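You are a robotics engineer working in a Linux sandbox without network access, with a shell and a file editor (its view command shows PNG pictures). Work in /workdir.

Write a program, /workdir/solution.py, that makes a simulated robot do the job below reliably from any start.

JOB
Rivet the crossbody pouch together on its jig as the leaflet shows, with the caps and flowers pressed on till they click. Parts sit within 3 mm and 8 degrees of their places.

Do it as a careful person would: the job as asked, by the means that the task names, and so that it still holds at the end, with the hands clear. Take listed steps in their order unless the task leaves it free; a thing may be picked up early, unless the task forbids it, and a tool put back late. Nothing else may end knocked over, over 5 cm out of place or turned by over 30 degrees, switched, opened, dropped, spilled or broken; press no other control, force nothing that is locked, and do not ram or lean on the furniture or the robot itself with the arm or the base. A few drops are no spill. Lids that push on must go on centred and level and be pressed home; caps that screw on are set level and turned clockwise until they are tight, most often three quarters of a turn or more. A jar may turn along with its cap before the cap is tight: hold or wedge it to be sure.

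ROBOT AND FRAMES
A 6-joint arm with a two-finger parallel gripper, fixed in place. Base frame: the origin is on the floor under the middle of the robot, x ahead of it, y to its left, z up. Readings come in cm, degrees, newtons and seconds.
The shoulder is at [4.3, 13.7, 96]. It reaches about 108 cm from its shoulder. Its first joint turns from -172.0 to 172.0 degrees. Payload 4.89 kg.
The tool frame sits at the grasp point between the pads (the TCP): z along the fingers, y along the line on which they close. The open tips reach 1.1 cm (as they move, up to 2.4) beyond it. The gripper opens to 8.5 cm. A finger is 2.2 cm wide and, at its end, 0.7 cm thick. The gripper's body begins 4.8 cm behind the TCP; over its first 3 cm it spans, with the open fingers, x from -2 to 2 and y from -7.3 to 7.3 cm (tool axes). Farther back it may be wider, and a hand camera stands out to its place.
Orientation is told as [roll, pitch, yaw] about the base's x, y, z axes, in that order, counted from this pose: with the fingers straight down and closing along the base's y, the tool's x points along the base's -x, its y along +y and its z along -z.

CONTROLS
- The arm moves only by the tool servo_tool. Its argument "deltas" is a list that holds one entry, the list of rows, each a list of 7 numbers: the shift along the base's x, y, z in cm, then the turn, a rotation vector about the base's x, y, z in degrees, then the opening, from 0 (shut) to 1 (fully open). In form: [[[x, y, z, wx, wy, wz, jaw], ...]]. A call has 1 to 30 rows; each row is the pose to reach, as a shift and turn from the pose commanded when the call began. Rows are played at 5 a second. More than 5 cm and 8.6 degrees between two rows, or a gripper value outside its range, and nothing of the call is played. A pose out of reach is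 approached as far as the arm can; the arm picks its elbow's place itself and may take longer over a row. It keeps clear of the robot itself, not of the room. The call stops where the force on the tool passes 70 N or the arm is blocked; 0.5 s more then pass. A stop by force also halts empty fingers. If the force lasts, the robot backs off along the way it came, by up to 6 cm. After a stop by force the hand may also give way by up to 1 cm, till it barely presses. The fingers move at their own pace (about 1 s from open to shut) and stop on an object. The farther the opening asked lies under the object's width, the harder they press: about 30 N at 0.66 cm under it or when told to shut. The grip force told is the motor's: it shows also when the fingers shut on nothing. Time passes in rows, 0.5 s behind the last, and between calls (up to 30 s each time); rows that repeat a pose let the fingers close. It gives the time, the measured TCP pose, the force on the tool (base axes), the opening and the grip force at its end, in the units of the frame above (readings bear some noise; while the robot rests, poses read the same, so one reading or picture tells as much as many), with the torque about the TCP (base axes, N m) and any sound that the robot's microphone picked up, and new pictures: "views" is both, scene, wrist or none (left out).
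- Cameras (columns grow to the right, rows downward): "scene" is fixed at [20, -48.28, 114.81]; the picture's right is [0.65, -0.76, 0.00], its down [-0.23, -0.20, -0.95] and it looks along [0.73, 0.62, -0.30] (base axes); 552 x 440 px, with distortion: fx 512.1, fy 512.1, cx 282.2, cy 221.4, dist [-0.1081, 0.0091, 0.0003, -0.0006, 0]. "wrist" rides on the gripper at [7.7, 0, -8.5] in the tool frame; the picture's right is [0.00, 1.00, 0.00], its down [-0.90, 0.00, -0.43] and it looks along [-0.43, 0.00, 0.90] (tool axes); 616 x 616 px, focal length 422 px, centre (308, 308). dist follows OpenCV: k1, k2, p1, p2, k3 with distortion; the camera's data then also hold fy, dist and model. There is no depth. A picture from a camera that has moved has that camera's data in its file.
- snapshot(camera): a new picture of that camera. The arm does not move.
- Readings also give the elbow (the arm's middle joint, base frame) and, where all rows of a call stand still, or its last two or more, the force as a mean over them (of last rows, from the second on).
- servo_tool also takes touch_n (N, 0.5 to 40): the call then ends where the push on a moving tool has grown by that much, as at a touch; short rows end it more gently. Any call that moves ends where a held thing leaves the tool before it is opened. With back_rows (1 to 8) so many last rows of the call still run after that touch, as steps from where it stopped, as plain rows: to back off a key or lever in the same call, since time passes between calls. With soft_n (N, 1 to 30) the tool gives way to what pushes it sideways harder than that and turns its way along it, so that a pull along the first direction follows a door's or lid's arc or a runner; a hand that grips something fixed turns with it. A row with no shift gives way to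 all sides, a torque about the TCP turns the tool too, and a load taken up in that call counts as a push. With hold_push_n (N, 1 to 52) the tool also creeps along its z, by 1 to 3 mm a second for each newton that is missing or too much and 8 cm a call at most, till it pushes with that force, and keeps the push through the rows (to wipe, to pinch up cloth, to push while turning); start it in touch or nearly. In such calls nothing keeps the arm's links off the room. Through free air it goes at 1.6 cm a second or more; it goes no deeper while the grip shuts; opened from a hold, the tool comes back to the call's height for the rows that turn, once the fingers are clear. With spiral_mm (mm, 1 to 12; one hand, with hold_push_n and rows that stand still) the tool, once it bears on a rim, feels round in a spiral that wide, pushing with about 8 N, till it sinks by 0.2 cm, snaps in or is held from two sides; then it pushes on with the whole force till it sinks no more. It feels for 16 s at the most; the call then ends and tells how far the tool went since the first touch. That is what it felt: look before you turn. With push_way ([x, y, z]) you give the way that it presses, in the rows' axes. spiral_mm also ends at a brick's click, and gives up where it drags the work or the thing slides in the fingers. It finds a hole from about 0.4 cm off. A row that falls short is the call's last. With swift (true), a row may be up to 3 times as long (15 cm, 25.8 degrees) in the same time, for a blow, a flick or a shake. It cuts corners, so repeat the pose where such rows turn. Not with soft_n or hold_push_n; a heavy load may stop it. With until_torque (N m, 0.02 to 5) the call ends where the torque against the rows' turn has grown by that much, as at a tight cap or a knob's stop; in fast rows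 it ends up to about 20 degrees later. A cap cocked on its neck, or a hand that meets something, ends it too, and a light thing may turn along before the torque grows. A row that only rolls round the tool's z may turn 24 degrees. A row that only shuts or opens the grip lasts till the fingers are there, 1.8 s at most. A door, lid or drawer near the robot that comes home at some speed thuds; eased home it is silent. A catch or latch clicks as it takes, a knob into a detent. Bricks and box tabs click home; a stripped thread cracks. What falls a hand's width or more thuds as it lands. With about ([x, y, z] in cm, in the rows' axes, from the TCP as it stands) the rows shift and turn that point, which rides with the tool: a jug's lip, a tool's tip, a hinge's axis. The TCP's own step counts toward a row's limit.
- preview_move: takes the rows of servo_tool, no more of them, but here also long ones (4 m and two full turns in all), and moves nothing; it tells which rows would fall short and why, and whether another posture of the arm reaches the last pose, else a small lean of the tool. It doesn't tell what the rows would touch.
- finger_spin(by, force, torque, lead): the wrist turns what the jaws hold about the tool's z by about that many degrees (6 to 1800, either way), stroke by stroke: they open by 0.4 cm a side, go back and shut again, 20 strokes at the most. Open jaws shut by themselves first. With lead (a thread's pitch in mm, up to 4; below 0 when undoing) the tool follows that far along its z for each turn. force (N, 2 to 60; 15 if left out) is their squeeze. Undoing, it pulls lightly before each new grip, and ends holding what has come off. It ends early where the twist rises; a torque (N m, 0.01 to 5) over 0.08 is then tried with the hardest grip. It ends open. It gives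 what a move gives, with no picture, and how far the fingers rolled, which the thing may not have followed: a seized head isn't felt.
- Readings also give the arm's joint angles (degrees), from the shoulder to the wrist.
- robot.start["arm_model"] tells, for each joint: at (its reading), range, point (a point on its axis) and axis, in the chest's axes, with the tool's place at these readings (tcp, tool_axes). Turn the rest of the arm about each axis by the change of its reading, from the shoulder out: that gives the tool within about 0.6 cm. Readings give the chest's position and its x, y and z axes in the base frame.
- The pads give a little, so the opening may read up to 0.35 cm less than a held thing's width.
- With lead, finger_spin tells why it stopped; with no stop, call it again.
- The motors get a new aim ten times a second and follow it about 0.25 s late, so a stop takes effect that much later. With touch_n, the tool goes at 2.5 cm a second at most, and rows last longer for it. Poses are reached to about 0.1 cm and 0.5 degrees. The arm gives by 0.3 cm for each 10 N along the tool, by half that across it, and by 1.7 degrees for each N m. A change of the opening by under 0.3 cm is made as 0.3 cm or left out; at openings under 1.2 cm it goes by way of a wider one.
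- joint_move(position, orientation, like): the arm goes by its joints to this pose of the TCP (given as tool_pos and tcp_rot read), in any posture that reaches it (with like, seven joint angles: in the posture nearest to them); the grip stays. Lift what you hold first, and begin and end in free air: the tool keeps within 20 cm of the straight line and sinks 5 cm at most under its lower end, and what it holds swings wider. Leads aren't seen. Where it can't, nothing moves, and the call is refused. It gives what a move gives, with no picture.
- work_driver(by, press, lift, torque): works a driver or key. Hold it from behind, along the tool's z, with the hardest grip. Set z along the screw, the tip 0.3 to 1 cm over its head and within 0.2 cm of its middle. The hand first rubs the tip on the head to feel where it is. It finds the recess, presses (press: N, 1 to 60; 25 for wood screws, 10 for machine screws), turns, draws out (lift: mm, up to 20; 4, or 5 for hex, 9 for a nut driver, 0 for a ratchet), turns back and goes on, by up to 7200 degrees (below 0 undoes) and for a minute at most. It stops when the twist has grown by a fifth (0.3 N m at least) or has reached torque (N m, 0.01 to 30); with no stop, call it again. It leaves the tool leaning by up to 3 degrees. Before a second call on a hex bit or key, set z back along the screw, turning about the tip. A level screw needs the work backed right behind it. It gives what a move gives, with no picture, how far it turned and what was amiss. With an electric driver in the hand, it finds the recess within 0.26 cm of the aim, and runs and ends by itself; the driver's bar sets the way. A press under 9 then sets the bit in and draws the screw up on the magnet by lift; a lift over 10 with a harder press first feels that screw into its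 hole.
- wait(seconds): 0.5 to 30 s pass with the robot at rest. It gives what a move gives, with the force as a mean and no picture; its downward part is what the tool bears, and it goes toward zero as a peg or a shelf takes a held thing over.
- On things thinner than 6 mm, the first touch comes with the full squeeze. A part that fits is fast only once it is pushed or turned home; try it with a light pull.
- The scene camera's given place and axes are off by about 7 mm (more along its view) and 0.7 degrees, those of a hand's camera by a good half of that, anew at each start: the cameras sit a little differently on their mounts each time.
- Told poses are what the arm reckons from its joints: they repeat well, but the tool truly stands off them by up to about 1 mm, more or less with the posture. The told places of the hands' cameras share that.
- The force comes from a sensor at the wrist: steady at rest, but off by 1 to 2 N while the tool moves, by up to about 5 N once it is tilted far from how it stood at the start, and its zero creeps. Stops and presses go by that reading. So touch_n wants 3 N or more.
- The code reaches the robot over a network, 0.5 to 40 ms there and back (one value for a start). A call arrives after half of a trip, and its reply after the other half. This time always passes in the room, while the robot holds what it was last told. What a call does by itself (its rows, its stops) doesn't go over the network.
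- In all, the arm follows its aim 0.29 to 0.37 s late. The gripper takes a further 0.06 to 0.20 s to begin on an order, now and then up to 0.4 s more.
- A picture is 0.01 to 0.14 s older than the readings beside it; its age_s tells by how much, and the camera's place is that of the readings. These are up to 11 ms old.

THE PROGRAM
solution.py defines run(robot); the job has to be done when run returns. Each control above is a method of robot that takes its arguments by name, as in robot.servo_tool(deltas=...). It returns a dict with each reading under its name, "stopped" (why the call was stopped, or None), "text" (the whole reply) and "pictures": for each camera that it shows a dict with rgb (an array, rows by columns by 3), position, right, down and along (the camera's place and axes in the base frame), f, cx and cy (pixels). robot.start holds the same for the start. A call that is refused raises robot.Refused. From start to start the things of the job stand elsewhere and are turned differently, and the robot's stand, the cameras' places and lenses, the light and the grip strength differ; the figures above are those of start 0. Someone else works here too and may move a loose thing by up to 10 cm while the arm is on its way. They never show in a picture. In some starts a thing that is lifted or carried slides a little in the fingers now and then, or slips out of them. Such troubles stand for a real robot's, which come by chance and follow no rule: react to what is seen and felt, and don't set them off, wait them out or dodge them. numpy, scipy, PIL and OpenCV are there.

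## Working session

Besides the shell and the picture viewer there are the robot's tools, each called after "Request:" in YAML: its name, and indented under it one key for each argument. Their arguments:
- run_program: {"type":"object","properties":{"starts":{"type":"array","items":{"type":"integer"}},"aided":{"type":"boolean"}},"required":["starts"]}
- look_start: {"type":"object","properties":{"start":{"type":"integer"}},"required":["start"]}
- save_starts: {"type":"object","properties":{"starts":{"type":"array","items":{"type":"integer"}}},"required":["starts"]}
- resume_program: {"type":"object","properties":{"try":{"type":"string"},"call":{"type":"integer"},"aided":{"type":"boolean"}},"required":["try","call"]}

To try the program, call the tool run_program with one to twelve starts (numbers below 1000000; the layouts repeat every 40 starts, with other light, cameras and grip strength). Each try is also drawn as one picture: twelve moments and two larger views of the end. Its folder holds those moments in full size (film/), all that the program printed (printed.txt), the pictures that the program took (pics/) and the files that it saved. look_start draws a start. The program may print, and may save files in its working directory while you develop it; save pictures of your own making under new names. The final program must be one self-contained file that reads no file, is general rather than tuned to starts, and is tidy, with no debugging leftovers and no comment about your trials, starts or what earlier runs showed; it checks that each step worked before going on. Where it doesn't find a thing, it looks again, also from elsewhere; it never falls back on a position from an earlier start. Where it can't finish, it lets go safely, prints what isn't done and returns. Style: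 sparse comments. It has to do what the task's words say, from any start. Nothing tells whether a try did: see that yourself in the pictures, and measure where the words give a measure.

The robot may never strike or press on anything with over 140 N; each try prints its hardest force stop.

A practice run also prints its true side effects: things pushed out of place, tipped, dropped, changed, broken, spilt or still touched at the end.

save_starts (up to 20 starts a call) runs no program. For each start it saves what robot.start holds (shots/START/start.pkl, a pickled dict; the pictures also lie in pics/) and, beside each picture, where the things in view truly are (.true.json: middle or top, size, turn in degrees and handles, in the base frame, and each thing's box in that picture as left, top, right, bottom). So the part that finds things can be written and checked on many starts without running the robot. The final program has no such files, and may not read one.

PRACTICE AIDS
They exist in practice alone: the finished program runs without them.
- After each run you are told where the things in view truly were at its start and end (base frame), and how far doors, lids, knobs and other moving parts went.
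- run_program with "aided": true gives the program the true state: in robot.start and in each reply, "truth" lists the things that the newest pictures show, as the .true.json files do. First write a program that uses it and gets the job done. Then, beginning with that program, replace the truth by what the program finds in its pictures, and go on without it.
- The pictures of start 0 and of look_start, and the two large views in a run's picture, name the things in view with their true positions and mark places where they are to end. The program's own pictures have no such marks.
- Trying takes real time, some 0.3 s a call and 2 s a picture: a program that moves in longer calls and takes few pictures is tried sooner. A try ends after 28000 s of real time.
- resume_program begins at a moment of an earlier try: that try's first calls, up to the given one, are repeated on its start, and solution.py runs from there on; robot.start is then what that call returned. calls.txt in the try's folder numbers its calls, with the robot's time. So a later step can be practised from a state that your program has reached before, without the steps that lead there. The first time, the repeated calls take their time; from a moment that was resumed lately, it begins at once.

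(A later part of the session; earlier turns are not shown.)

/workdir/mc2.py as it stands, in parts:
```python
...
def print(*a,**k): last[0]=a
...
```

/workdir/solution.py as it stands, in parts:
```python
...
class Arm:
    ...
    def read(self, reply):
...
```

Request:
run_program:
  starts: [2003,2046,2089,2132,2175,2218,2261,2304,2347,2390,2433,2476]

```text
start 2003: the program ran to its end; ended at 466 s after 224 calls; force stops 0; side effects: none; picture: runs/063_start2003/film.png
truly, at the start (base frame, cm): rivet post middle [78.7, 6.6, 76.3], turned -92.0 degrees; rivet post middle [78.6, 2.4, 76.3], turned -92.0 degrees; rivet post middle [78.4, -1.8, 76.3], turned -92.0 degrees; rivet post middle [82.9, 6.4, 76.3], turned -92.0 degrees; rivet post middle [82.8, 2.3, 76.3], turned -92.0 degrees; rivet post middle [82.6, -1.9, 76.3], turned -92.0 degrees; back panel middle [86.7, 55.4, 76.2], turned -91.0 degrees; tall pocket middle [86.0, 41.4, 76.2], turned -91.0 degrees; short pocket middle [89.7, -13.1, 76.2], turned -92.0 degrees; strap tab middle [79.2, -8.8, 76.0], turned -92.0 degrees; strap tab middle [79.0, -15.8, 76.0], turned -92.0 degrees; rivet cap middle [87.1, 6.3, 76.0], turned -92.0 degrees; rivet cap middle [87.0, 2.1, 76.0], turned -92.0 degrees; rivet cap middle [86.8, -2.1, 76.0], turned -92.0 degrees; rivet cap middle [91.3, 6.1, 76.0], turned -92.0 degrees; rivet cap middle [91.2, 1.9, 76.0], turned -92.0 degrees
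truly, at the end (base frame, cm): back panel middle [94.0, 21.6, 77.1], turned -90.0 degrees; tall pocket middle [92.1, 21.5, 77.3], turned -90.0 degrees; short pocket middle [90.1, 21.5, 77.6], turned -90.0 degrees; strap tab middle [98.7, 28.0, 77.5], turned 91.0 degrees; strap tab middle [98.9, 14.9, 77.5], turned -91.0 degrees; rivet cap middle [98.8, 17.1, 77.7], turned -93.0 degrees; rivet cap middle [94.8, 17.1, 77.7], turned -92.0 degrees; rivet cap middle [85.3, 25.9, 77.7], turned -93.0 degrees; rivet cap middle [98.8, 25.9, 77.7], turned -93.0 degrees; rivet cap middle [94.8, 25.9, 77.7], turned -92.0 degrees; rivet cap middle [85.3, 17.1, 77.7], turned -92.0 degrees; felt flower middle [88.2, 23.1, 77.8], turned -90.0 degrees; felt flower middle [90.0, 19.6, 77.8], turned -91.0 degrees; rivet jig middle [94.0, 21.5, 76.1], turned -90.0 degrees; crossbody pouch leaflet middle [118.5, 21.5, 88.3], turned -90.0 degrees; panel tray middle [86.5, 48.4, 75.6], turned -91.0 degrees
Done: the pouch is riveted together.

start 2046: the program ran to its end; ended at 481 s after 226 calls; force stops 0; side effects: none; picture: runs/063_start2046/film.png
truly, at the start (base frame, cm): rivet post middle [68.0, -0.6, 76.3], turned -87.0 degrees; rivet post middle [68.3, -4.8, 76.3], turned -87.0 degrees; rivet post middle [68.5, -9.0, 76.3], turned -87.0 degrees; rivet post middle [72.2, -0.4, 76.3], turned -87.0 degrees; rivet post middle [72.4, -4.6, 76.3], turned -87.0 degrees; rivet post middle [72.7, -8.8, 76.3], turned -87.0 degrees; back panel middle [77.9, 52.5, 76.2], turned -93.0 degrees; tall pocket middle [76.8, 38.6, 76.2], turned -93.0 degrees; short pocket middle [80.8, -19.2, 76.2], turned -87.0 degrees; strap tab middle [69.9, -15.9, 76.0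], turned -87.0 degrees; strap tab middle [70.3, -22.9, 76.0], turned -87.0 degrees; rivet cap middle [76.4, -0.1, 76.0], turned -87.0 degrees; rivet cap middle [76.6, -4.3, 76.0], turned -87.0 degrees; rivet cap middle [76.9, -8.5, 76.0], turned -87.0 degrees; rivet cap middle [80.6, 0.1, 76.0], turned -87.0 degrees; rivet cap middle [80.8, -4.1, 76.0], turned -87.0 degrees
truly, at the end (base frame, cm): back panel middle [84.1, 16.5, 77.1], turned -90.0 degrees; tall pocket middle [82.2, 16.6, 77.3], turned -90.0 degrees; short pocket middle [80.2, 16.5, 77.6], turned -90.0 degrees; strap tab middle [88.7, 23.1, 77.5], turned 92.0 degrees; strap tab middle [88.9, 10.0, 77.5], turned -91.0 degrees; rivet cap middle [88.8, 12.1, 77.7], turned -86.0 degrees; rivet cap middle [84.8, 12.1, 77.7], turned -86.0 degrees; rivet cap middle [75.3, 20.9, 77.7], turned -86.0 degrees; rivet cap middle [88.8, 20.9, 77.7], turned -87.0 degrees; rivet cap middle [84.8, 20.9, 77.7], turned -87.0 degrees; rivet cap middle [75.3, 12.1, 77.7], turned -86.0 degrees; felt flower middle [78.3, 18.1, 77.8], turned -90.0 degrees; felt flower middle [80.1, 14.6, 77.8], turned -90.0 degrees; rivet jig middle [84.0, 16.5, 76.1], turned -90.0 degrees; crossbody pouch leaflet middle [108.5, 16.5, 88.3], turned -90.0 degrees; panel tray middle [77.5, 45.5, 75.6], turned -93.0 degrees
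Done: the pouch is riveted together.

start 2089: the program ran to its end; ended at 474 s after 222 calls; force stops 0; side effects: none; picture: runs/063_start2089/film.png
truly, at the start (base frame, cm): rivet post middle [75.3, 11.6, 76.3], turned -93.0 degrees; rivet post middle [75.1, 7.4, 76.3], turned -93.0 degrees; rivet post middle [74.9, 3.2, 76.3], turned -93.0 degrees; rivet post middle [79.5, 11.4, 76.3], turned -93.0 degrees; rivet post middle [79.3, 7.2, 76.3], turned -93.0 degrees; rivet post middle [79.1, 3.0, 76.3], turned -93.0 degrees; back panel middle [82.0, 65.1, 76.2], turned -88.0 degrees; tall pocket middle [82.1, 51.1, 76.2], turned -88.0 degrees; short pocket middle [86.2, -8.2, 76.2], turned -93.0 degrees; strap tab middle [75.7, -3.9, 76.0], turned -93.0 degrees; strap tab middle [75.4, -10.8, 76.0], turned -93.0 degrees; rivet cap middle [83.7, 11.2, 76.0], turned -93.0 degrees; rivet cap middle [83.5, 7.0, 76.0], turned -93.0 degrees; rivet cap middle [83.3, 2.8, 76.0], turned -93.0 degrees; rivet cap middle [87.9, 11.0, 76.0], turned -93.0 degrees; rivet cap middle [87.7, 6.8, 76.0], turned -93.0 degrees
truly, at the end (base frame, cm): back panel middle [89.1, 26.5, 77.1], turned -90.0 degrees; tall pocket middle [87.1, 26.6, 77.3], turned -90.0 degrees; short pocket middle [85.1, 26.5, 77.6], turned -90.0 degrees; strap tab middle [93.8, 33.0, 77.5], turned 90.0 degrees; strap tab middle [93.8, 19.9, 77.5], turned -90.0 degrees; rivet cap middle [93.8, 30.9, 77.7], turned -93.0 degrees; rivet cap middle [89.8, 30.9, 77.7], turned -93.0 degrees; rivet cap middle [80.3, 30.9, 77.7], turned -99.0 degrees; rivet cap middle [80.3, 22.1, 77.7], turned -93.0 degrees; rivet cap middle [93.8, 22.1, 77.7], turned -93.0 degrees; rivet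 cap middle [89.8, 22.1, 77.7], turned -93.0 degrees; felt flower middle [83.2, 28.1, 77.8], turned -90.0 degrees; felt flower middle [85.0, 24.6, 77.8], turned -90.0 degrees; rivet jig middle [89.0, 26.5, 76.1], turned -90.0 degrees; crossbody pouch leaflet middle [113.5, 26.5, 88.3], turned -90.0 degrees; rivet tray middle [82.6, -0.5, 75.6], turned -93.0 degrees
Done: the pouch is riveted together.

start 2132: the program ran to its end; ended at 472 s after 230 calls; force stops 0; side effects: none; picture: runs/063_start2132/film.png
truly, at the start (base frame, cm): rivet post middle [74.5, -0.8, 76.3], turned -89.0 degrees; rivet post middle [74.6, -5.0, 76.3], turned -89.0 degrees; rivet post middle [74.6, -9.2, 76.3], turned -89.0 degrees; rivet post middle [78.7, -0.7, 76.3], turned -89.0 degrees; rivet post middle [78.7, -4.9, 76.3], turned -89.0 degrees; rivet post middle [78.8, -9.1, 76.3], turned -89.0 degrees; back panel middle [81.9, 53.3, 76.2], turned -92.0 degrees; tall pocket middle [81.0, 39.3, 76.2], turned -92.0 degrees; short pocket middle [86.5, -19.8, 76.2], turned -89.0 degrees; strap tab middle [75.8, -16.2, 76.0], turned -89.0 degrees; strap tab middle [75.9, -23.2, 76.0], turned -89.0 degrees; rivet cap middle [82.9, -0.6, 76.0], turned -89.0 degrees; rivet cap middle [82.9, -4.8, 76.0], turned -89.0 degrees; rivet cap middle [83.0, -9.0, 76.0], turned -89.0 degrees; rivet cap middle [87.1, -0.5, 76.0], turned -89.0 degrees; rivet cap middle [87.1, -4.7, 76.0], turned -89.0 degrees
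truly, at the end (base frame, cm): back panel middle [89.1, 16.4, 77.1], turned -90.0 degrees; tall pocket middle [87.1, 16.5, 77.3], turned -90.0 degrees; short pocket middle [85.2, 16.5, 77.6], turned -90.0 degrees; strap tab middle [93.8, 23.0, 77.5], turned 92.0 degrees; strap tab middle [93.8, 9.9, 77.5], turned -90.0 degrees; rivet cap middle [93.8, 12.0, 77.7], turned -89.0 degrees; rivet cap middle [89.8, 12.1, 77.7], turned -89.0 degrees; rivet cap middle [80.4, 20.8, 77.7], turned -88.0 degrees; rivet cap middle [93.9, 20.8, 77.7], turned -88.0 degrees; rivet cap middle [89.9, 20.8, 77.7], turned -88.0 degrees; rivet cap middle [80.3, 12.1, 77.7], turned -88.0 degrees; felt flower middle [83.3, 18.1, 77.8], turned -90.0 degrees; felt flower middle [85.1, 14.6, 77.8], turned -89.0 degrees; rivet jig middle [89.0, 16.5, 76.1], turned -90.0 degrees; crossbody pouch leaflet middle [113.5, 16.5, 88.3], turned -90.0 degrees; rivet tray middle [82.5, -12.4, 75.6], turned -89.0 degrees
Done: the pouch is riveted together.

start 2175: the program ran to its end; ended at 652 s after 276 calls; force stops 0; side effects: none; picture: runs/063_start2175/film.png
truly, at the start (base frame, cm): rivet post middle [77.9, 0.1, 76.3], turned -88.0 degrees; rivet post middle [78.0, -4.1, 76.3], turned -88.0 degrees; rivet post middle [78.1, -8.3, 76.3], turned -88.0 degrees; rivet post middle [82.1, 0.2, 76.3], turned -88.0 degrees; rivet post middle [82.2, -4.0, 76.3], turned -88.0 degrees; rivet post middle [82.3, -8.2, 76.3], turned -88.0 degrees; back panel middle [87.7, 53.4, 76.2], turned -92.0 degrees; tall pocket middle [86.8, 39.4, 76.2], turned -92.0 degrees; short pocket middle [90.1, -18.9, 76.2], turned -88.0 degrees; strap tab middle [79.4, -15.3, 76.0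], turned -88.0 degrees; strap tab middle [79.6, -22.3, 76.0], turned -88.0 degrees; rivet cap middle [86.3, 0.3, 76.0], turned -88.0 degrees; rivet cap middle [86.4, -3.9, 76.0], turned -88.0 degrees; rivet cap middle [86.5, -8.1, 76.0], turned -88.0 degrees; rivet cap middle [90.5, 0.4, 76.0], turned -88.0 degrees; rivet cap middle [90.6, -3.8, 76.0], turned -88.0 degrees
truly, at the end (base frame, cm): back panel middle [94.1, 16.5, 77.1], turned -90.0 degrees; tall pocket middle [92.0, 16.5, 77.3], turned -90.0 degrees; short pocket middle [90.1, 16.5, 77.6], turned -90.0 degrees; strap tab middle [98.8, 23.0, 77.5], turned 90.0 degrees; strap tab middle [98.8, 9.9, 77.5], turned -90.0 degrees; rivet cap middle [98.8, 12.1, 77.7], turned -88.0 degrees; rivet cap middle [94.8, 12.1, 77.7], turned -88.0 degrees; rivet cap middle [85.3, 20.9, 77.7], turned 25.0 degrees; rivet cap middle [98.8, 20.9, 77.7], turned -88.0 degrees; rivet cap middle [94.8, 20.9, 77.7], turned -88.0 degrees; rivet cap middle [85.3, 12.1, 77.7], turned -88.0 degrees; felt flower middle [88.2, 18.1, 77.8], turned -90.0 degrees; felt flower middle [90.0, 14.6, 77.8], turned -91.0 degrees; rivet jig middle [94.0, 16.5, 76.1], turned -90.0 degrees; crossbody pouch leaflet middle [118.5, 16.5, 88.3], turned -90.0 degrees; rivet tray middle [86.1, -11.5, 75.6], turned -88.0 degrees
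Cap 5: the part left the fingers. Trying again.
Cap 5: the fingers missed the rivet cap. Trying again.
Done: the pouch is riveted together.

start 2218: the program ran to its end; ended at 452 s after 225 calls; force stops 0; side effects: none; picture: runs/063_start2218/film.png
truly, at the start (base frame, cm): rivet post middle [78.0, -0.4, 76.3], turned -90.0 degrees; rivet post middle [78.0, -4.6, 76.3], turned -90.0 degrees; rivet post middle [78.0, -8.8, 76.3], turned -90.0 degrees; rivet post middle [82.2, -0.4, 76.3], turned -90.0 degrees; rivet post middle [82.2, -4.6, 76.3], turned -90.0 degrees; rivet post middle [82.2, -8.8, 76.3], turned -90.0 degrees; back panel middle [86.7, 53.9, 76.2], turned -92.0 degrees; tall pocket middle [85.9, 39.9, 76.2], turned -92.0 degrees; short pocket middle [89.6, -19.8, 76.2], turned -90.0 degrees; strap tab middle [79.0, -15.8, 76.0], turned -90.0 degrees; strap tab middle [78.9, -22.8, 76.0], turned -90.0 degrees; rivet cap middle [86.4, -0.5, 76.0], turned -90.0 degrees; rivet cap middle [86.4, -4.7, 76.0], turned -90.0 degrees; rivet cap middle [86.4, -8.9, 76.0], turned -90.0 degrees; rivet cap middle [90.6, -0.5, 76.0], turned -90.0 degrees; rivet cap middle [90.6, -4.7, 76.0], turned -90.0 degrees
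truly, at the end (base frame, cm): back panel middle [94.1, 16.5, 77.1], turned -90.0 degrees; tall pocket middle [92.1, 16.5, 77.3], turned -90.0 degrees; short pocket middle [90.1, 16.6, 77.6], turned -90.0 degrees; strap tab middle [98.8, 23.0, 77.5], turned 90.0 degrees; strap tab middle [98.8, 10.0, 77.5], turned -91.0 degrees; rivet cap middle [98.8, 12.1, 77.7], turned -91.0 degrees; rivet cap middle [94.8, 12.1, 77.7], turned -90.0 degrees; rivet cap middle [85.3, 20.9, 77.7], turned -92.0 degrees; rivet cap middle [98.8, 20.9, 77.7], turned -91.0 degrees; rivet cap middle [94.8, 20.9, 77.7], turned -91.0 degrees; rivet cap middle [85.3, 12.1, 77.7], turned -90.0 degrees; felt flower middle [88.2, 18.2, 77.8], turned -91.0 degrees; felt flower middle [90.0, 14.7, 77.8], turned -90.0 degrees; rivet jig middle [94.0, 16.5, 76.1], turned -90.0 degrees; crossbody pouch leaflet middle [118.5, 16.5, 88.3], turned -90.0 degrees; rivet tray middle [85.7, -12.2, 75.6], turned -90.0 degrees
Done: the pouch is riveted together.

start 2261: the program ran to its end; ended at 474 s after 225 calls; force stops 0; side effects: none; picture: runs/063_start2261/film.png
truly, at the start (base frame, cm): rivet post middle [80.6, -4.8, 76.3], turned -91.0 degrees; rivet post middle [80.5, -9.0, 76.3], turned -91.0 degrees; rivet post middle [80.4, -13.2, 76.3], turned -91.0 degrees; rivet post middle [84.8, -4.9, 76.3], turned -91.0 degrees; rivet post middle [84.7, -9.1, 76.3], turned -91.0 degrees; rivet post middle [84.6, -13.3, 76.3], turned -91.0 degrees; back panel middle [87.3, 46.8, 76.2], turned -88.0 degrees; tall pocket middle [87.5, 32.8, 76.2], turned -88.0 degrees; short pocket middle [91.9, -24.3, 76.2], turned -91.0 degrees; strap tab middle [81.3, -20.2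, 76.0], turned -91.0 degrees; strap tab middle [81.2, -27.2, 76.0], turned -91.0 degrees; rivet cap middle [89.0, -5.0, 76.0], turned -91.0 degrees; rivet cap middle [88.9, -9.2, 76.0], turned -91.0 degrees; rivet cap middle [88.8, -13.4, 76.0], turned -91.0 degrees; rivet cap middle [93.2, -5.0, 76.0], turned -91.0 degrees; rivet cap middle [93.1, -9.2, 76.0], turned -91.0 degrees
truly, at the end (base frame, cm): back panel middle [94.0, 11.5, 77.1], turned -90.0 degrees; tall pocket middle [92.1, 11.5, 77.3], turned -90.0 degrees; short pocket middle [90.2, 11.4, 77.6], turned -90.0 degrees; strap tab middle [98.7, 18.1, 77.5], turned 90.0 degrees; strap tab middle [98.8, 4.9, 77.5], turned -91.0 degrees; rivet cap middle [98.8, 7.1, 77.7], turned -92.0 degrees; rivet cap middle [94.8, 7.1, 77.7], turned -92.0 degrees; rivet cap middle [85.3, 15.9, 77.7], turned -91.0 degrees; rivet cap middle [98.8, 15.9, 77.7], turned -91.0 degrees; rivet cap middle [94.8, 15.9, 77.7], turned -91.0 degrees; rivet cap middle [85.3, 7.1, 77.7], turned -92.0 degrees; felt flower middle [88.3, 13.0, 77.8], turned -90.0 degrees; felt flower middle [90.1, 9.5, 77.8], turned -90.0 degrees; rivet jig middle [94.0, 11.5, 76.1], turned -90.0 degrees; crossbody pouch leaflet middle [118.5, 11.5, 88.3], turned -90.0 degrees; rivet tray middle [88.2, -16.7, 75.6], turned -91.0 degrees
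Done: the pouch is riveted together.

start 2304: the program ran to its end; ended at 492 s after 230 calls; force stops 0; side effects: none; picture: runs/063_start2304/film.png
truly, at the start (base frame, cm): rivet post middle [74.7, 4.2, 76.3], turned -91.0 degrees; rivet post middle [74.6, 0.0, 76.3], turned -91.0 degrees; rivet post middle [74.5, -4.2, 76.3], turned -91.0 degrees; rivet post middle [78.9, 4.1, 76.3], turned -91.0 degrees; rivet post middle [78.8, -0.1, 76.3], turned -91.0 degrees; rivet post middle [78.7, -4.3, 76.3], turned -91.0 degrees; back panel middle [81.7, 57.5, 76.2], turned -90.0 degrees; tall pocket middle [81.4, 43.4, 76.2], turned -90.0 degrees; short pocket middle [85.9, -15.4, 76.2], turned -91.0 degrees; strap tab middle [75.3, -11.2, 76.0], turned -91.0 degrees; strap tab middle [75.1, -18.2, 76.0], turned -91.0 degrees; rivet cap middle [83.1, 4.0, 76.0], turned -91.0 degrees; rivet cap middle [83.0, -0.2, 76.0], turned -91.0 degrees; rivet cap middle [82.8, -4.4, 76.0], turned -91.0 degrees; rivet cap middle [87.3, 3.9, 76.0], turned -91.0 degrees; rivet cap middle [87.2, -0.3, 76.0], turned -91.0 degrees
truly, at the end (base frame, cm): back panel middle [89.1, 21.5, 77.1], turned -90.0 degrees; tall pocket middle [87.1, 21.5, 77.3], turned -90.0 degrees; short pocket middle [85.0, 21.4, 77.6], turned -90.0 degrees; strap tab middle [93.8, 28.0, 77.5], turned 90.0 degrees; strap tab middle [93.8, 14.9, 77.5], turned -91.0 degrees; rivet cap middle [93.8, 17.1, 77.7], turned -92.0 degrees; rivet cap middle [89.8, 17.1, 77.7], turned -92.0 degrees; rivet cap middle [80.3, 25.9, 77.7], turned -91.0 degrees; rivet cap middle [93.8, 25.9, 77.7], turned -92.0 degrees; rivet cap middle [89.8, 25.9, 77.7], turned -92.0 degrees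; rivet cap middle [80.3, 17.1, 77.7], turned -91.0 degrees; felt flower middle [83.1, 23.0, 77.8], turned -90.0 degrees; felt flower middle [84.9, 19.5, 77.8], turned -89.0 degrees; rivet jig middle [89.0, 21.5, 76.1], turned -90.0 degrees; crossbody pouch leaflet middle [113.5, 21.5, 88.3], turned -90.0 degrees; panel tray middle [81.8, 50.5, 75.6], turned -90.0 degrees
Post 3: the part left the fingers. Trying again.
Done: the pouch is riveted together.

start 2347: the program ran to its end; ended at 455 s after 228 calls; force stops 0; side effects: none; picture: runs/063_start2347/film.png
truly, at the start (base frame, cm): rivet post middle [65.2, -0.7, 76.3], turned -90.0 degrees; rivet post middle [65.2, -4.9, 76.3], turned -90.0 degrees; rivet post middle [65.2, -9.1, 76.3], turned -90.0 degrees; rivet post middle [69.4, -0.7, 76.3], turned -90.0 degrees; rivet post middle [69.4, -4.9, 76.3], turned -90.0 degrees; rivet post middle [69.4, -9.1, 76.3], turned -90.0 degrees; back panel middle [73.0, 52.5, 76.2], turned -90.0 degrees; tall pocket middle [72.6, 38.5, 76.2], turned -90.0 degrees; short pocket middle [76.9, -20.0, 76.2], turned -90.0 degrees; strap tab middle [66.2, -16.1, 76.0], turned -90.0 degrees; strap tab middle [66.2, -23.1, 76.0], turned -90.0 degrees; rivet cap middle [73.6, -0.7, 76.0], turned -90.0 degrees; rivet cap middle [73.6, -4.9, 76.0], turned -90.0 degrees; rivet cap middle [73.6, -9.1, 76.0], turned -90.0 degrees; rivet cap middle [77.8, -0.7, 76.0], turned -90.0 degrees; rivet cap middle [77.8, -4.9, 76.0], turned -90.0 degrees
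truly, at the end (base frame, cm): back panel middle [79.0, 16.6, 77.1], turned -90.0 degrees; tall pocket middle [77.2, 16.5, 77.3], turned -90.0 degrees; short pocket middle [75.2, 16.5, 77.6], turned -90.0 degrees; strap tab middle [83.8, 23.1, 77.5], turned 90.0 degrees; strap tab middle [83.8, 9.9, 77.5], turned -91.0 degrees; rivet cap middle [83.8, 12.1, 77.7], turned -90.0 degrees; rivet cap middle [79.8, 12.1, 77.7], turned -90.0 degrees; rivet cap middle [70.3, 20.9, 77.7], turned -90.0 degrees; rivet cap middle [83.8, 20.9, 77.7], turned -90.0 degrees; rivet cap middle [79.8, 20.9, 77.7], turned -90.0 degrees; rivet cap middle [70.3, 12.1, 77.7], turned -90.0 degrees; felt flower middle [73.3, 18.1, 77.8], turned -91.0 degrees; felt flower middle [75.1, 14.6, 77.8], turned -90.0 degrees; rivet jig middle [79.0, 16.5, 76.1], turned -90.0 degrees; crossbody pouch leaflet middle [103.5, 16.5, 88.3], turned -90.0 degrees; rivet tray middle [73.0, -12.5, 75.6], turned -90.0 degrees
Done: the pouch is riveted together.

start 2390: the program ran to its end; ended at 635 s after 286 calls; force stops 0; side effects: none; picture: runs/063_start2390/film.png
truly, at the start (base frame, cm): rivet post middle [78.8, 9.1, 76.3], turned -87.0 degrees; rivet post middle [79.0, 5.0, 76.3], turned -87.0 degrees; rivet post middle [79.2, 0.8, 76.3], turned -87.0 degrees; rivet post middle [83.0, 9.4, 76.3], turned -87.0 degrees; rivet post middle [83.2, 5.2, 76.3], turned -87.0 degrees; rivet post middle [83.4, 1.0, 76.3], turned -87.0 degrees; back panel middle [87.1, 62.3, 76.2], turned -87.0 degrees; tall pocket middle [87.5, 48.3, 76.2], turned -87.0 degrees; short pocket middle [91.5, -9.6, 76.2], turned -87.0 degrees; strap tab middle [80.6, -6.2, 76.0], turned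 -87.0 degrees; strap tab middle [81.0, -13.2, 76.0], turned -87.0 degrees; rivet cap middle [87.2, 9.6, 76.0], turned -87.0 degrees; rivet cap middle [87.4, 5.4, 76.0], turned -87.0 degrees; rivet cap middle [87.6, 1.2, 76.0], turned -87.0 degrees; rivet cap middle [91.4, 9.8, 76.0], turned -87.0 degrees; rivet cap middle [91.6, 5.6, 76.0], turned -87.0 degrees
truly, at the end (base frame, cm): back panel middle [94.1, 26.5, 77.1], turned -90.0 degrees; tall pocket middle [92.1, 26.5, 77.3], turned -90.0 degrees; short pocket middle [90.1, 26.5, 77.6], turned -90.0 degrees; strap tab middle [98.8, 33.1, 77.5], turned 90.0 degrees; strap tab middle [98.8, 19.9, 77.5], turned -93.0 degrees; rivet cap middle [98.8, 22.0, 77.7], turned -87.0 degrees; rivet cap middle [94.8, 22.1, 77.7], turned -87.0 degrees; rivet cap middle [85.4, 30.8, 77.7], turned -87.0 degrees; rivet cap middle [98.8, 30.9, 77.7], turned -87.0 degrees; rivet cap middle [94.8, 30.8, 77.7], turned -85.0 degrees; rivet cap middle [85.3, 22.1, 77.7], turned -87.0 degrees; felt flower middle [88.2, 28.1, 77.8], turned -91.0 degrees; felt flower middle [90.0, 24.6, 77.8], turned -89.0 degrees; rivet jig middle [94.0, 26.5, 76.1], turned -90.0 degrees; crossbody pouch leaflet middle [118.5, 26.5, 88.3], turned -90.0 degrees; rivet tray middle [87.2, -2.3, 75.6], turned -87.0 degrees
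Post 1: the part left the fingers. Trying again.
Post 1: the part left the fingers. Trying again.
Post 6: the rivet post has slid in the fingers. Trying again.
Tall pocket: the part left the fingers. Trying again.
Done: the pouch is riveted together.

start 2433: the program ran to its end; ended at 485 s after 231 calls; force stops 0; side effects: none; picture: runs/063_start2433/film.png
truly, at the start (base frame, cm): rivet post middle [64.6, -5.9, 76.3], turned -88.0 degrees; rivet post middle [64.7, -10.1, 76.3], turned -88.0 degrees; rivet post middle [64.9, -14.3, 76.3], turned -88.0 degrees; rivet post middle [68.8, -5.8, 76.3], turned -88.0 degrees; rivet post middle [68.9, -10.0, 76.3], turned -88.0 degrees; rivet post middle [69.1, -14.2, 76.3], turned -88.0 degrees; back panel middle [71.9, 47.7, 76.2], turned -93.0 degrees; tall pocket middle [70.9, 33.8, 76.2], turned -93.0 degrees; short pocket middle [76.9, -24.8, 76.2], turned -88.0 degrees; strap tab middle [66.1, -21.3, 76.0], turned -88.0 degrees; strap tab middle [66.4, -28.3, 76.0], turned -88.0 degrees; rivet cap middle [73.0, -5.7, 76.0], turned -88.0 degrees; rivet cap middle [73.1, -9.9, 76.0], turned -88.0 degrees; rivet cap middle [73.3, -14.0, 76.0], turned -88.0 degrees; rivet cap middle [77.2, -5.5, 76.0], turned -88.0 degrees; rivet cap middle [77.3, -9.7, 76.0], turned -88.0 degrees
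truly, at the end (base frame, cm): back panel middle [79.0, 11.5, 77.1], turned -90.0 degrees; tall pocket middle [77.2, 11.5, 77.3], turned -90.0 degrees; short pocket middle [75.1, 11.5, 77.6], turned -90.0 degrees; strap tab middle [83.8, 18.1, 77.5], turned 90.0 degrees; strap tab middle [83.8, 4.9, 77.5], turned -90.0 degrees; rivet cap middle [83.8, 7.1, 77.7], turned -88.0 degrees; rivet cap middle [79.8, 7.1, 77.7], turned -88.0 degrees; rivet cap middle [70.3, 15.9, 77.7], turned -88.0 degrees; rivet cap middle [83.8, 15.9, 77.7], turned -88.0 degrees; rivet cap middle [79.8, 15.9, 77.7], turned -88.0 degrees; rivet cap middle [70.3, 7.1, 77.7], turned -88.0 degrees; felt flower middle [73.2, 13.1, 77.8], turned -91.0 degrees; felt flower middle [75.0, 9.6, 77.8], turned -91.0 degrees; rivet jig middle [79.0, 11.5, 76.1], turned -90.0 degrees; crossbody pouch leaflet middle [103.5, 11.5, 88.3], turned -90.0 degrees; rivet tray middle [72.8, -17.5, 75.6], turned -88.0 degrees
Post 4: the rivet post is not where it was. Trying again.
Done: the pouch is riveted together.

start 2476: the program ran to its end; ended at 476 s after 231 calls; force stops 0; side effects: none; picture: runs/063_start2476/film.png
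truly, at the start (base frame, cm): rivet post middle [69.5, 6.7, 76.3], turned -91.0 degrees; rivet post middle [69.5, 2.5, 76.3], turned -91.0 degrees; rivet post middle [69.4, -1.7, 76.3], turned -91.0 degrees; rivet post middle [73.7, 6.7, 76.3], turned -91.0 degrees; rivet post middle [73.7, 2.5, 76.3], turned -91.0 degrees; rivet post middle [73.6, -1.7, 76.3], turned -91.0 degrees; back panel middle [77.9, 58.0, 76.2], turned -93.0 degrees; tall pocket middle [76.7, 44.1, 76.2], turned -93.0 degrees; short pocket middle [81.0, -12.7, 76.2], turned -91.0 degrees; strap tab middle [70.4, -8.7, 76.0], turned -91.0 degrees; strap tab middle [70.3, -15.7, 76.0], turned -91.0 degrees; rivet cap middle [77.9, 6.6, 76.0], turned -91.0 degrees; rivet cap middle [77.9, 2.4, 76.0], turned -91.0 degrees; rivet cap middle [77.8, -1.8, 76.0], turned -91.0 degrees; rivet cap middle [82.1, 6.6, 76.0], turned -91.0 degrees; rivet cap middle [82.1, 2.4, 76.0], turned -91.0 degrees
truly, at the end (base frame, cm): back panel middle [84.1, 21.5, 77.1], turned -90.0 degrees; tall pocket middle [82.2, 21.5, 77.3], turned -90.0 degrees; short pocket middle [80.1, 21.5, 77.6], turned -90.0 degrees; strap tab middle [88.8, 28.1, 77.5], turned 90.0 degrees; strap tab middle [88.9, 14.9, 77.5], turned -91.0 degrees; rivet cap middle [88.8, 17.1, 77.7], turned -91.0 degrees; rivet cap middle [84.8, 17.1, 77.7], turned -91.0 degrees; rivet cap middle [75.3, 25.9, 77.7], turned -91.0 degrees; rivet cap middle [88.8, 25.9, 77.7], turned -91.0 degrees; rivet cap middle [84.8, 25.9, 77.7], turned -91.0 degrees; rivet cap middle [75.3, 17.1, 77.7], turned -91.0 degrees; felt flower middle [78.2, 23.1, 77.8], turned -90.0 degrees; felt flower middle [80.0, 19.6, 77.8], turned -90.0 degrees; rivet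 jig middle [84.0, 21.5, 76.1], turned -90.0 degrees; crossbody pouch leaflet middle [108.5, 21.5, 88.3], turned -90.0 degrees; rivet tray middle [77.2, -5.2, 75.6], turned -91.0 degrees
Post 4: the rivet post is not where it was. Trying again.
Done: the pouch is riveted together.
```

View /workdir/runs/063_start2390/film.png

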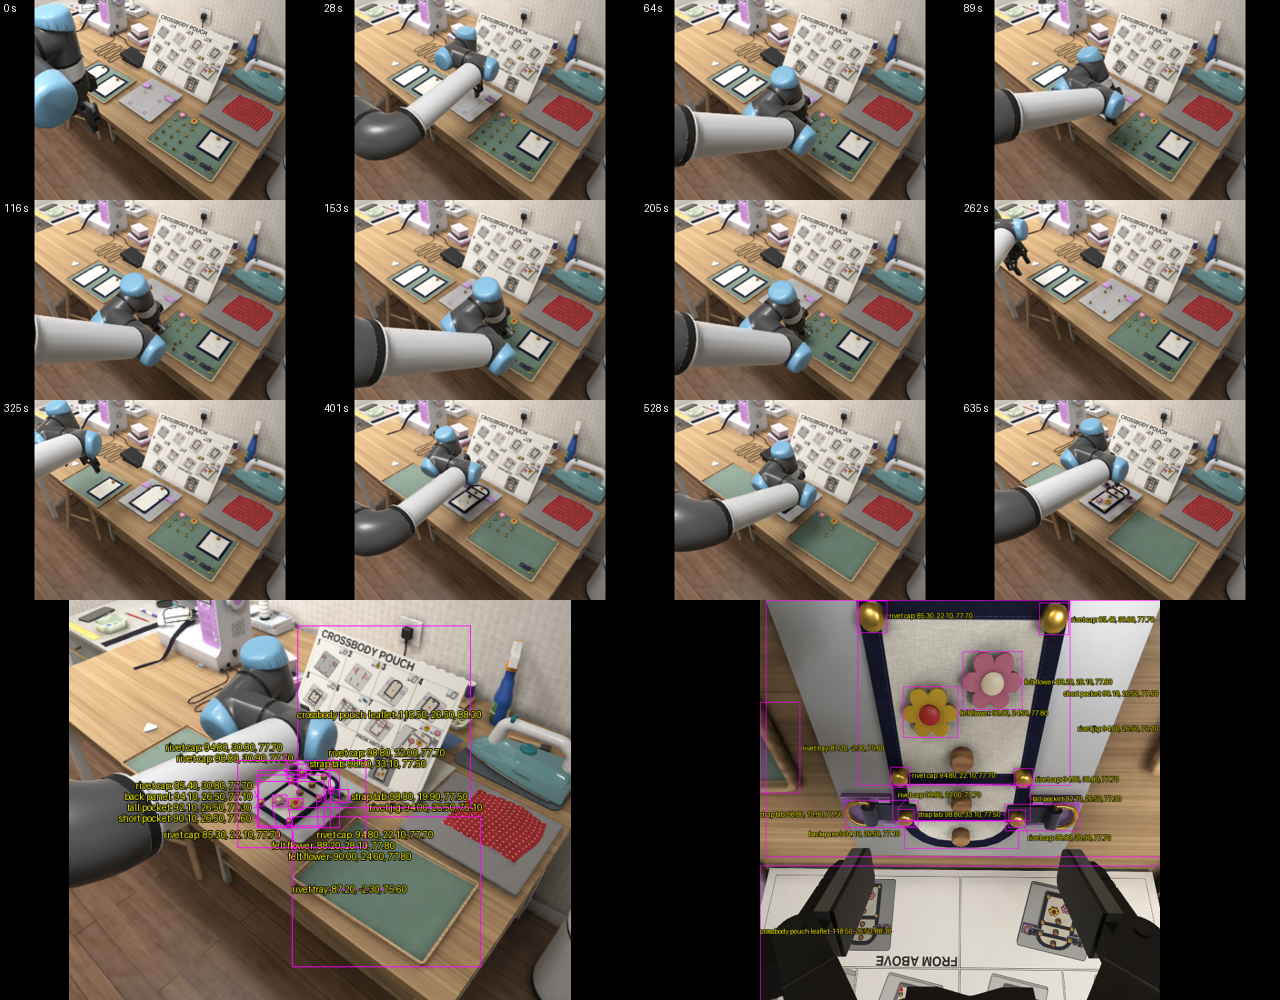

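```bash
cd /workdir && cmp solution.py final_v19.py && grep -n "#" solution.py; python - <<'E'
import ast,collections
t=ast.parse(open('/workdir/solution.py').read())
uses=collections.Counter([n.id for n in ast.walk(t) if isinstance(n,ast.Name) and isinstance(n.ctx,ast.Load)]+[n.attr for n in ast.walk(t) if isinstance(n,ast.Attribute) and isinstance(n.ctx,ast.Load)])
defs=[n.name for n in ast.walk(t) if isinstance(n,(ast.FunctionDef,ast.ClassDef))]+[n.id for n in ast.walk(t) if isinstance(n,ast.Name) and isinstance(n.ctx,ast.Store)]+[n.attr for n in ast.walk(t) if isinstance(n,ast.Attribute) and isinstance(n.ctx,ast.Store)]+[a.asname or a.name for n in ast.walk(t) if isinstance(n,(ast.Import,ast.ImportFrom)) for a in n.names]
print('unused:',sorted({d for d in defs if not uses[d] and not d.startswith('_')}))
E
tail -32 solution.py
```

```text
77:# Shapes are unions of convex point sets. The jig's x runs from its near sockets to the far ones.
161:# A tab's x runs from its hole to its ring.
1125:            continue  # pinched aslant, a flower tips up
1130:            short += 0.3 * (found.part is POST and width > 1.6)  # pinched end to end, a post springs out
1226:                floor = max(floor, self.jig.t[2])  # the fingers cannot follow it into a socket
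1438:        rest = step.rest + 0.22 * (part in STUDS)  # a squeezed flower's hole is too narrow to go right down
1462:        way = turn([0, 0, arm.bearing(start)]) @ [-0.08, 0, -1]  # the arm gives outward under the load
unused: ['run']
        attempts, trouble = collections.Counter(), False
        while not all(step.done for step in self.steps):
            step = next(step for step in self.steps if not step.done)
            attempts[step] += 1
            if attempts[step] > 40:
                raise Unfinished(f"the {step.name} would not go into its place")
            try:
                if trouble:
                    self.recover()
                trouble, self.load = False, None
                if self.unsure and not any(f.part in PANELS and self.over_jig(f) for f in self.loose):
                    self.audit()
                else:
                    self.attempt(step)
                    self.unsure |= step.done and step.name in ("post 6", "right tab")
            except Trouble as reason:
                print(f"{step.name.capitalize()}: {reason}. Trying again.")
                trouble = True
        self.inspect()


def run(robot):
    job = Job(robot)
    try:
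        job.work()
    except Exception as reason:
        left = [step.name for step in job.steps if not step.done] if job.steps else ["the whole job"]
        print(f"Not done: {', '.join(left) or 'the last look'} ({reason}).")
        with contextlib.suppress(robot.Refused):
            job.release()
    else:
        print("Done: the pouch is riveted together.")
```

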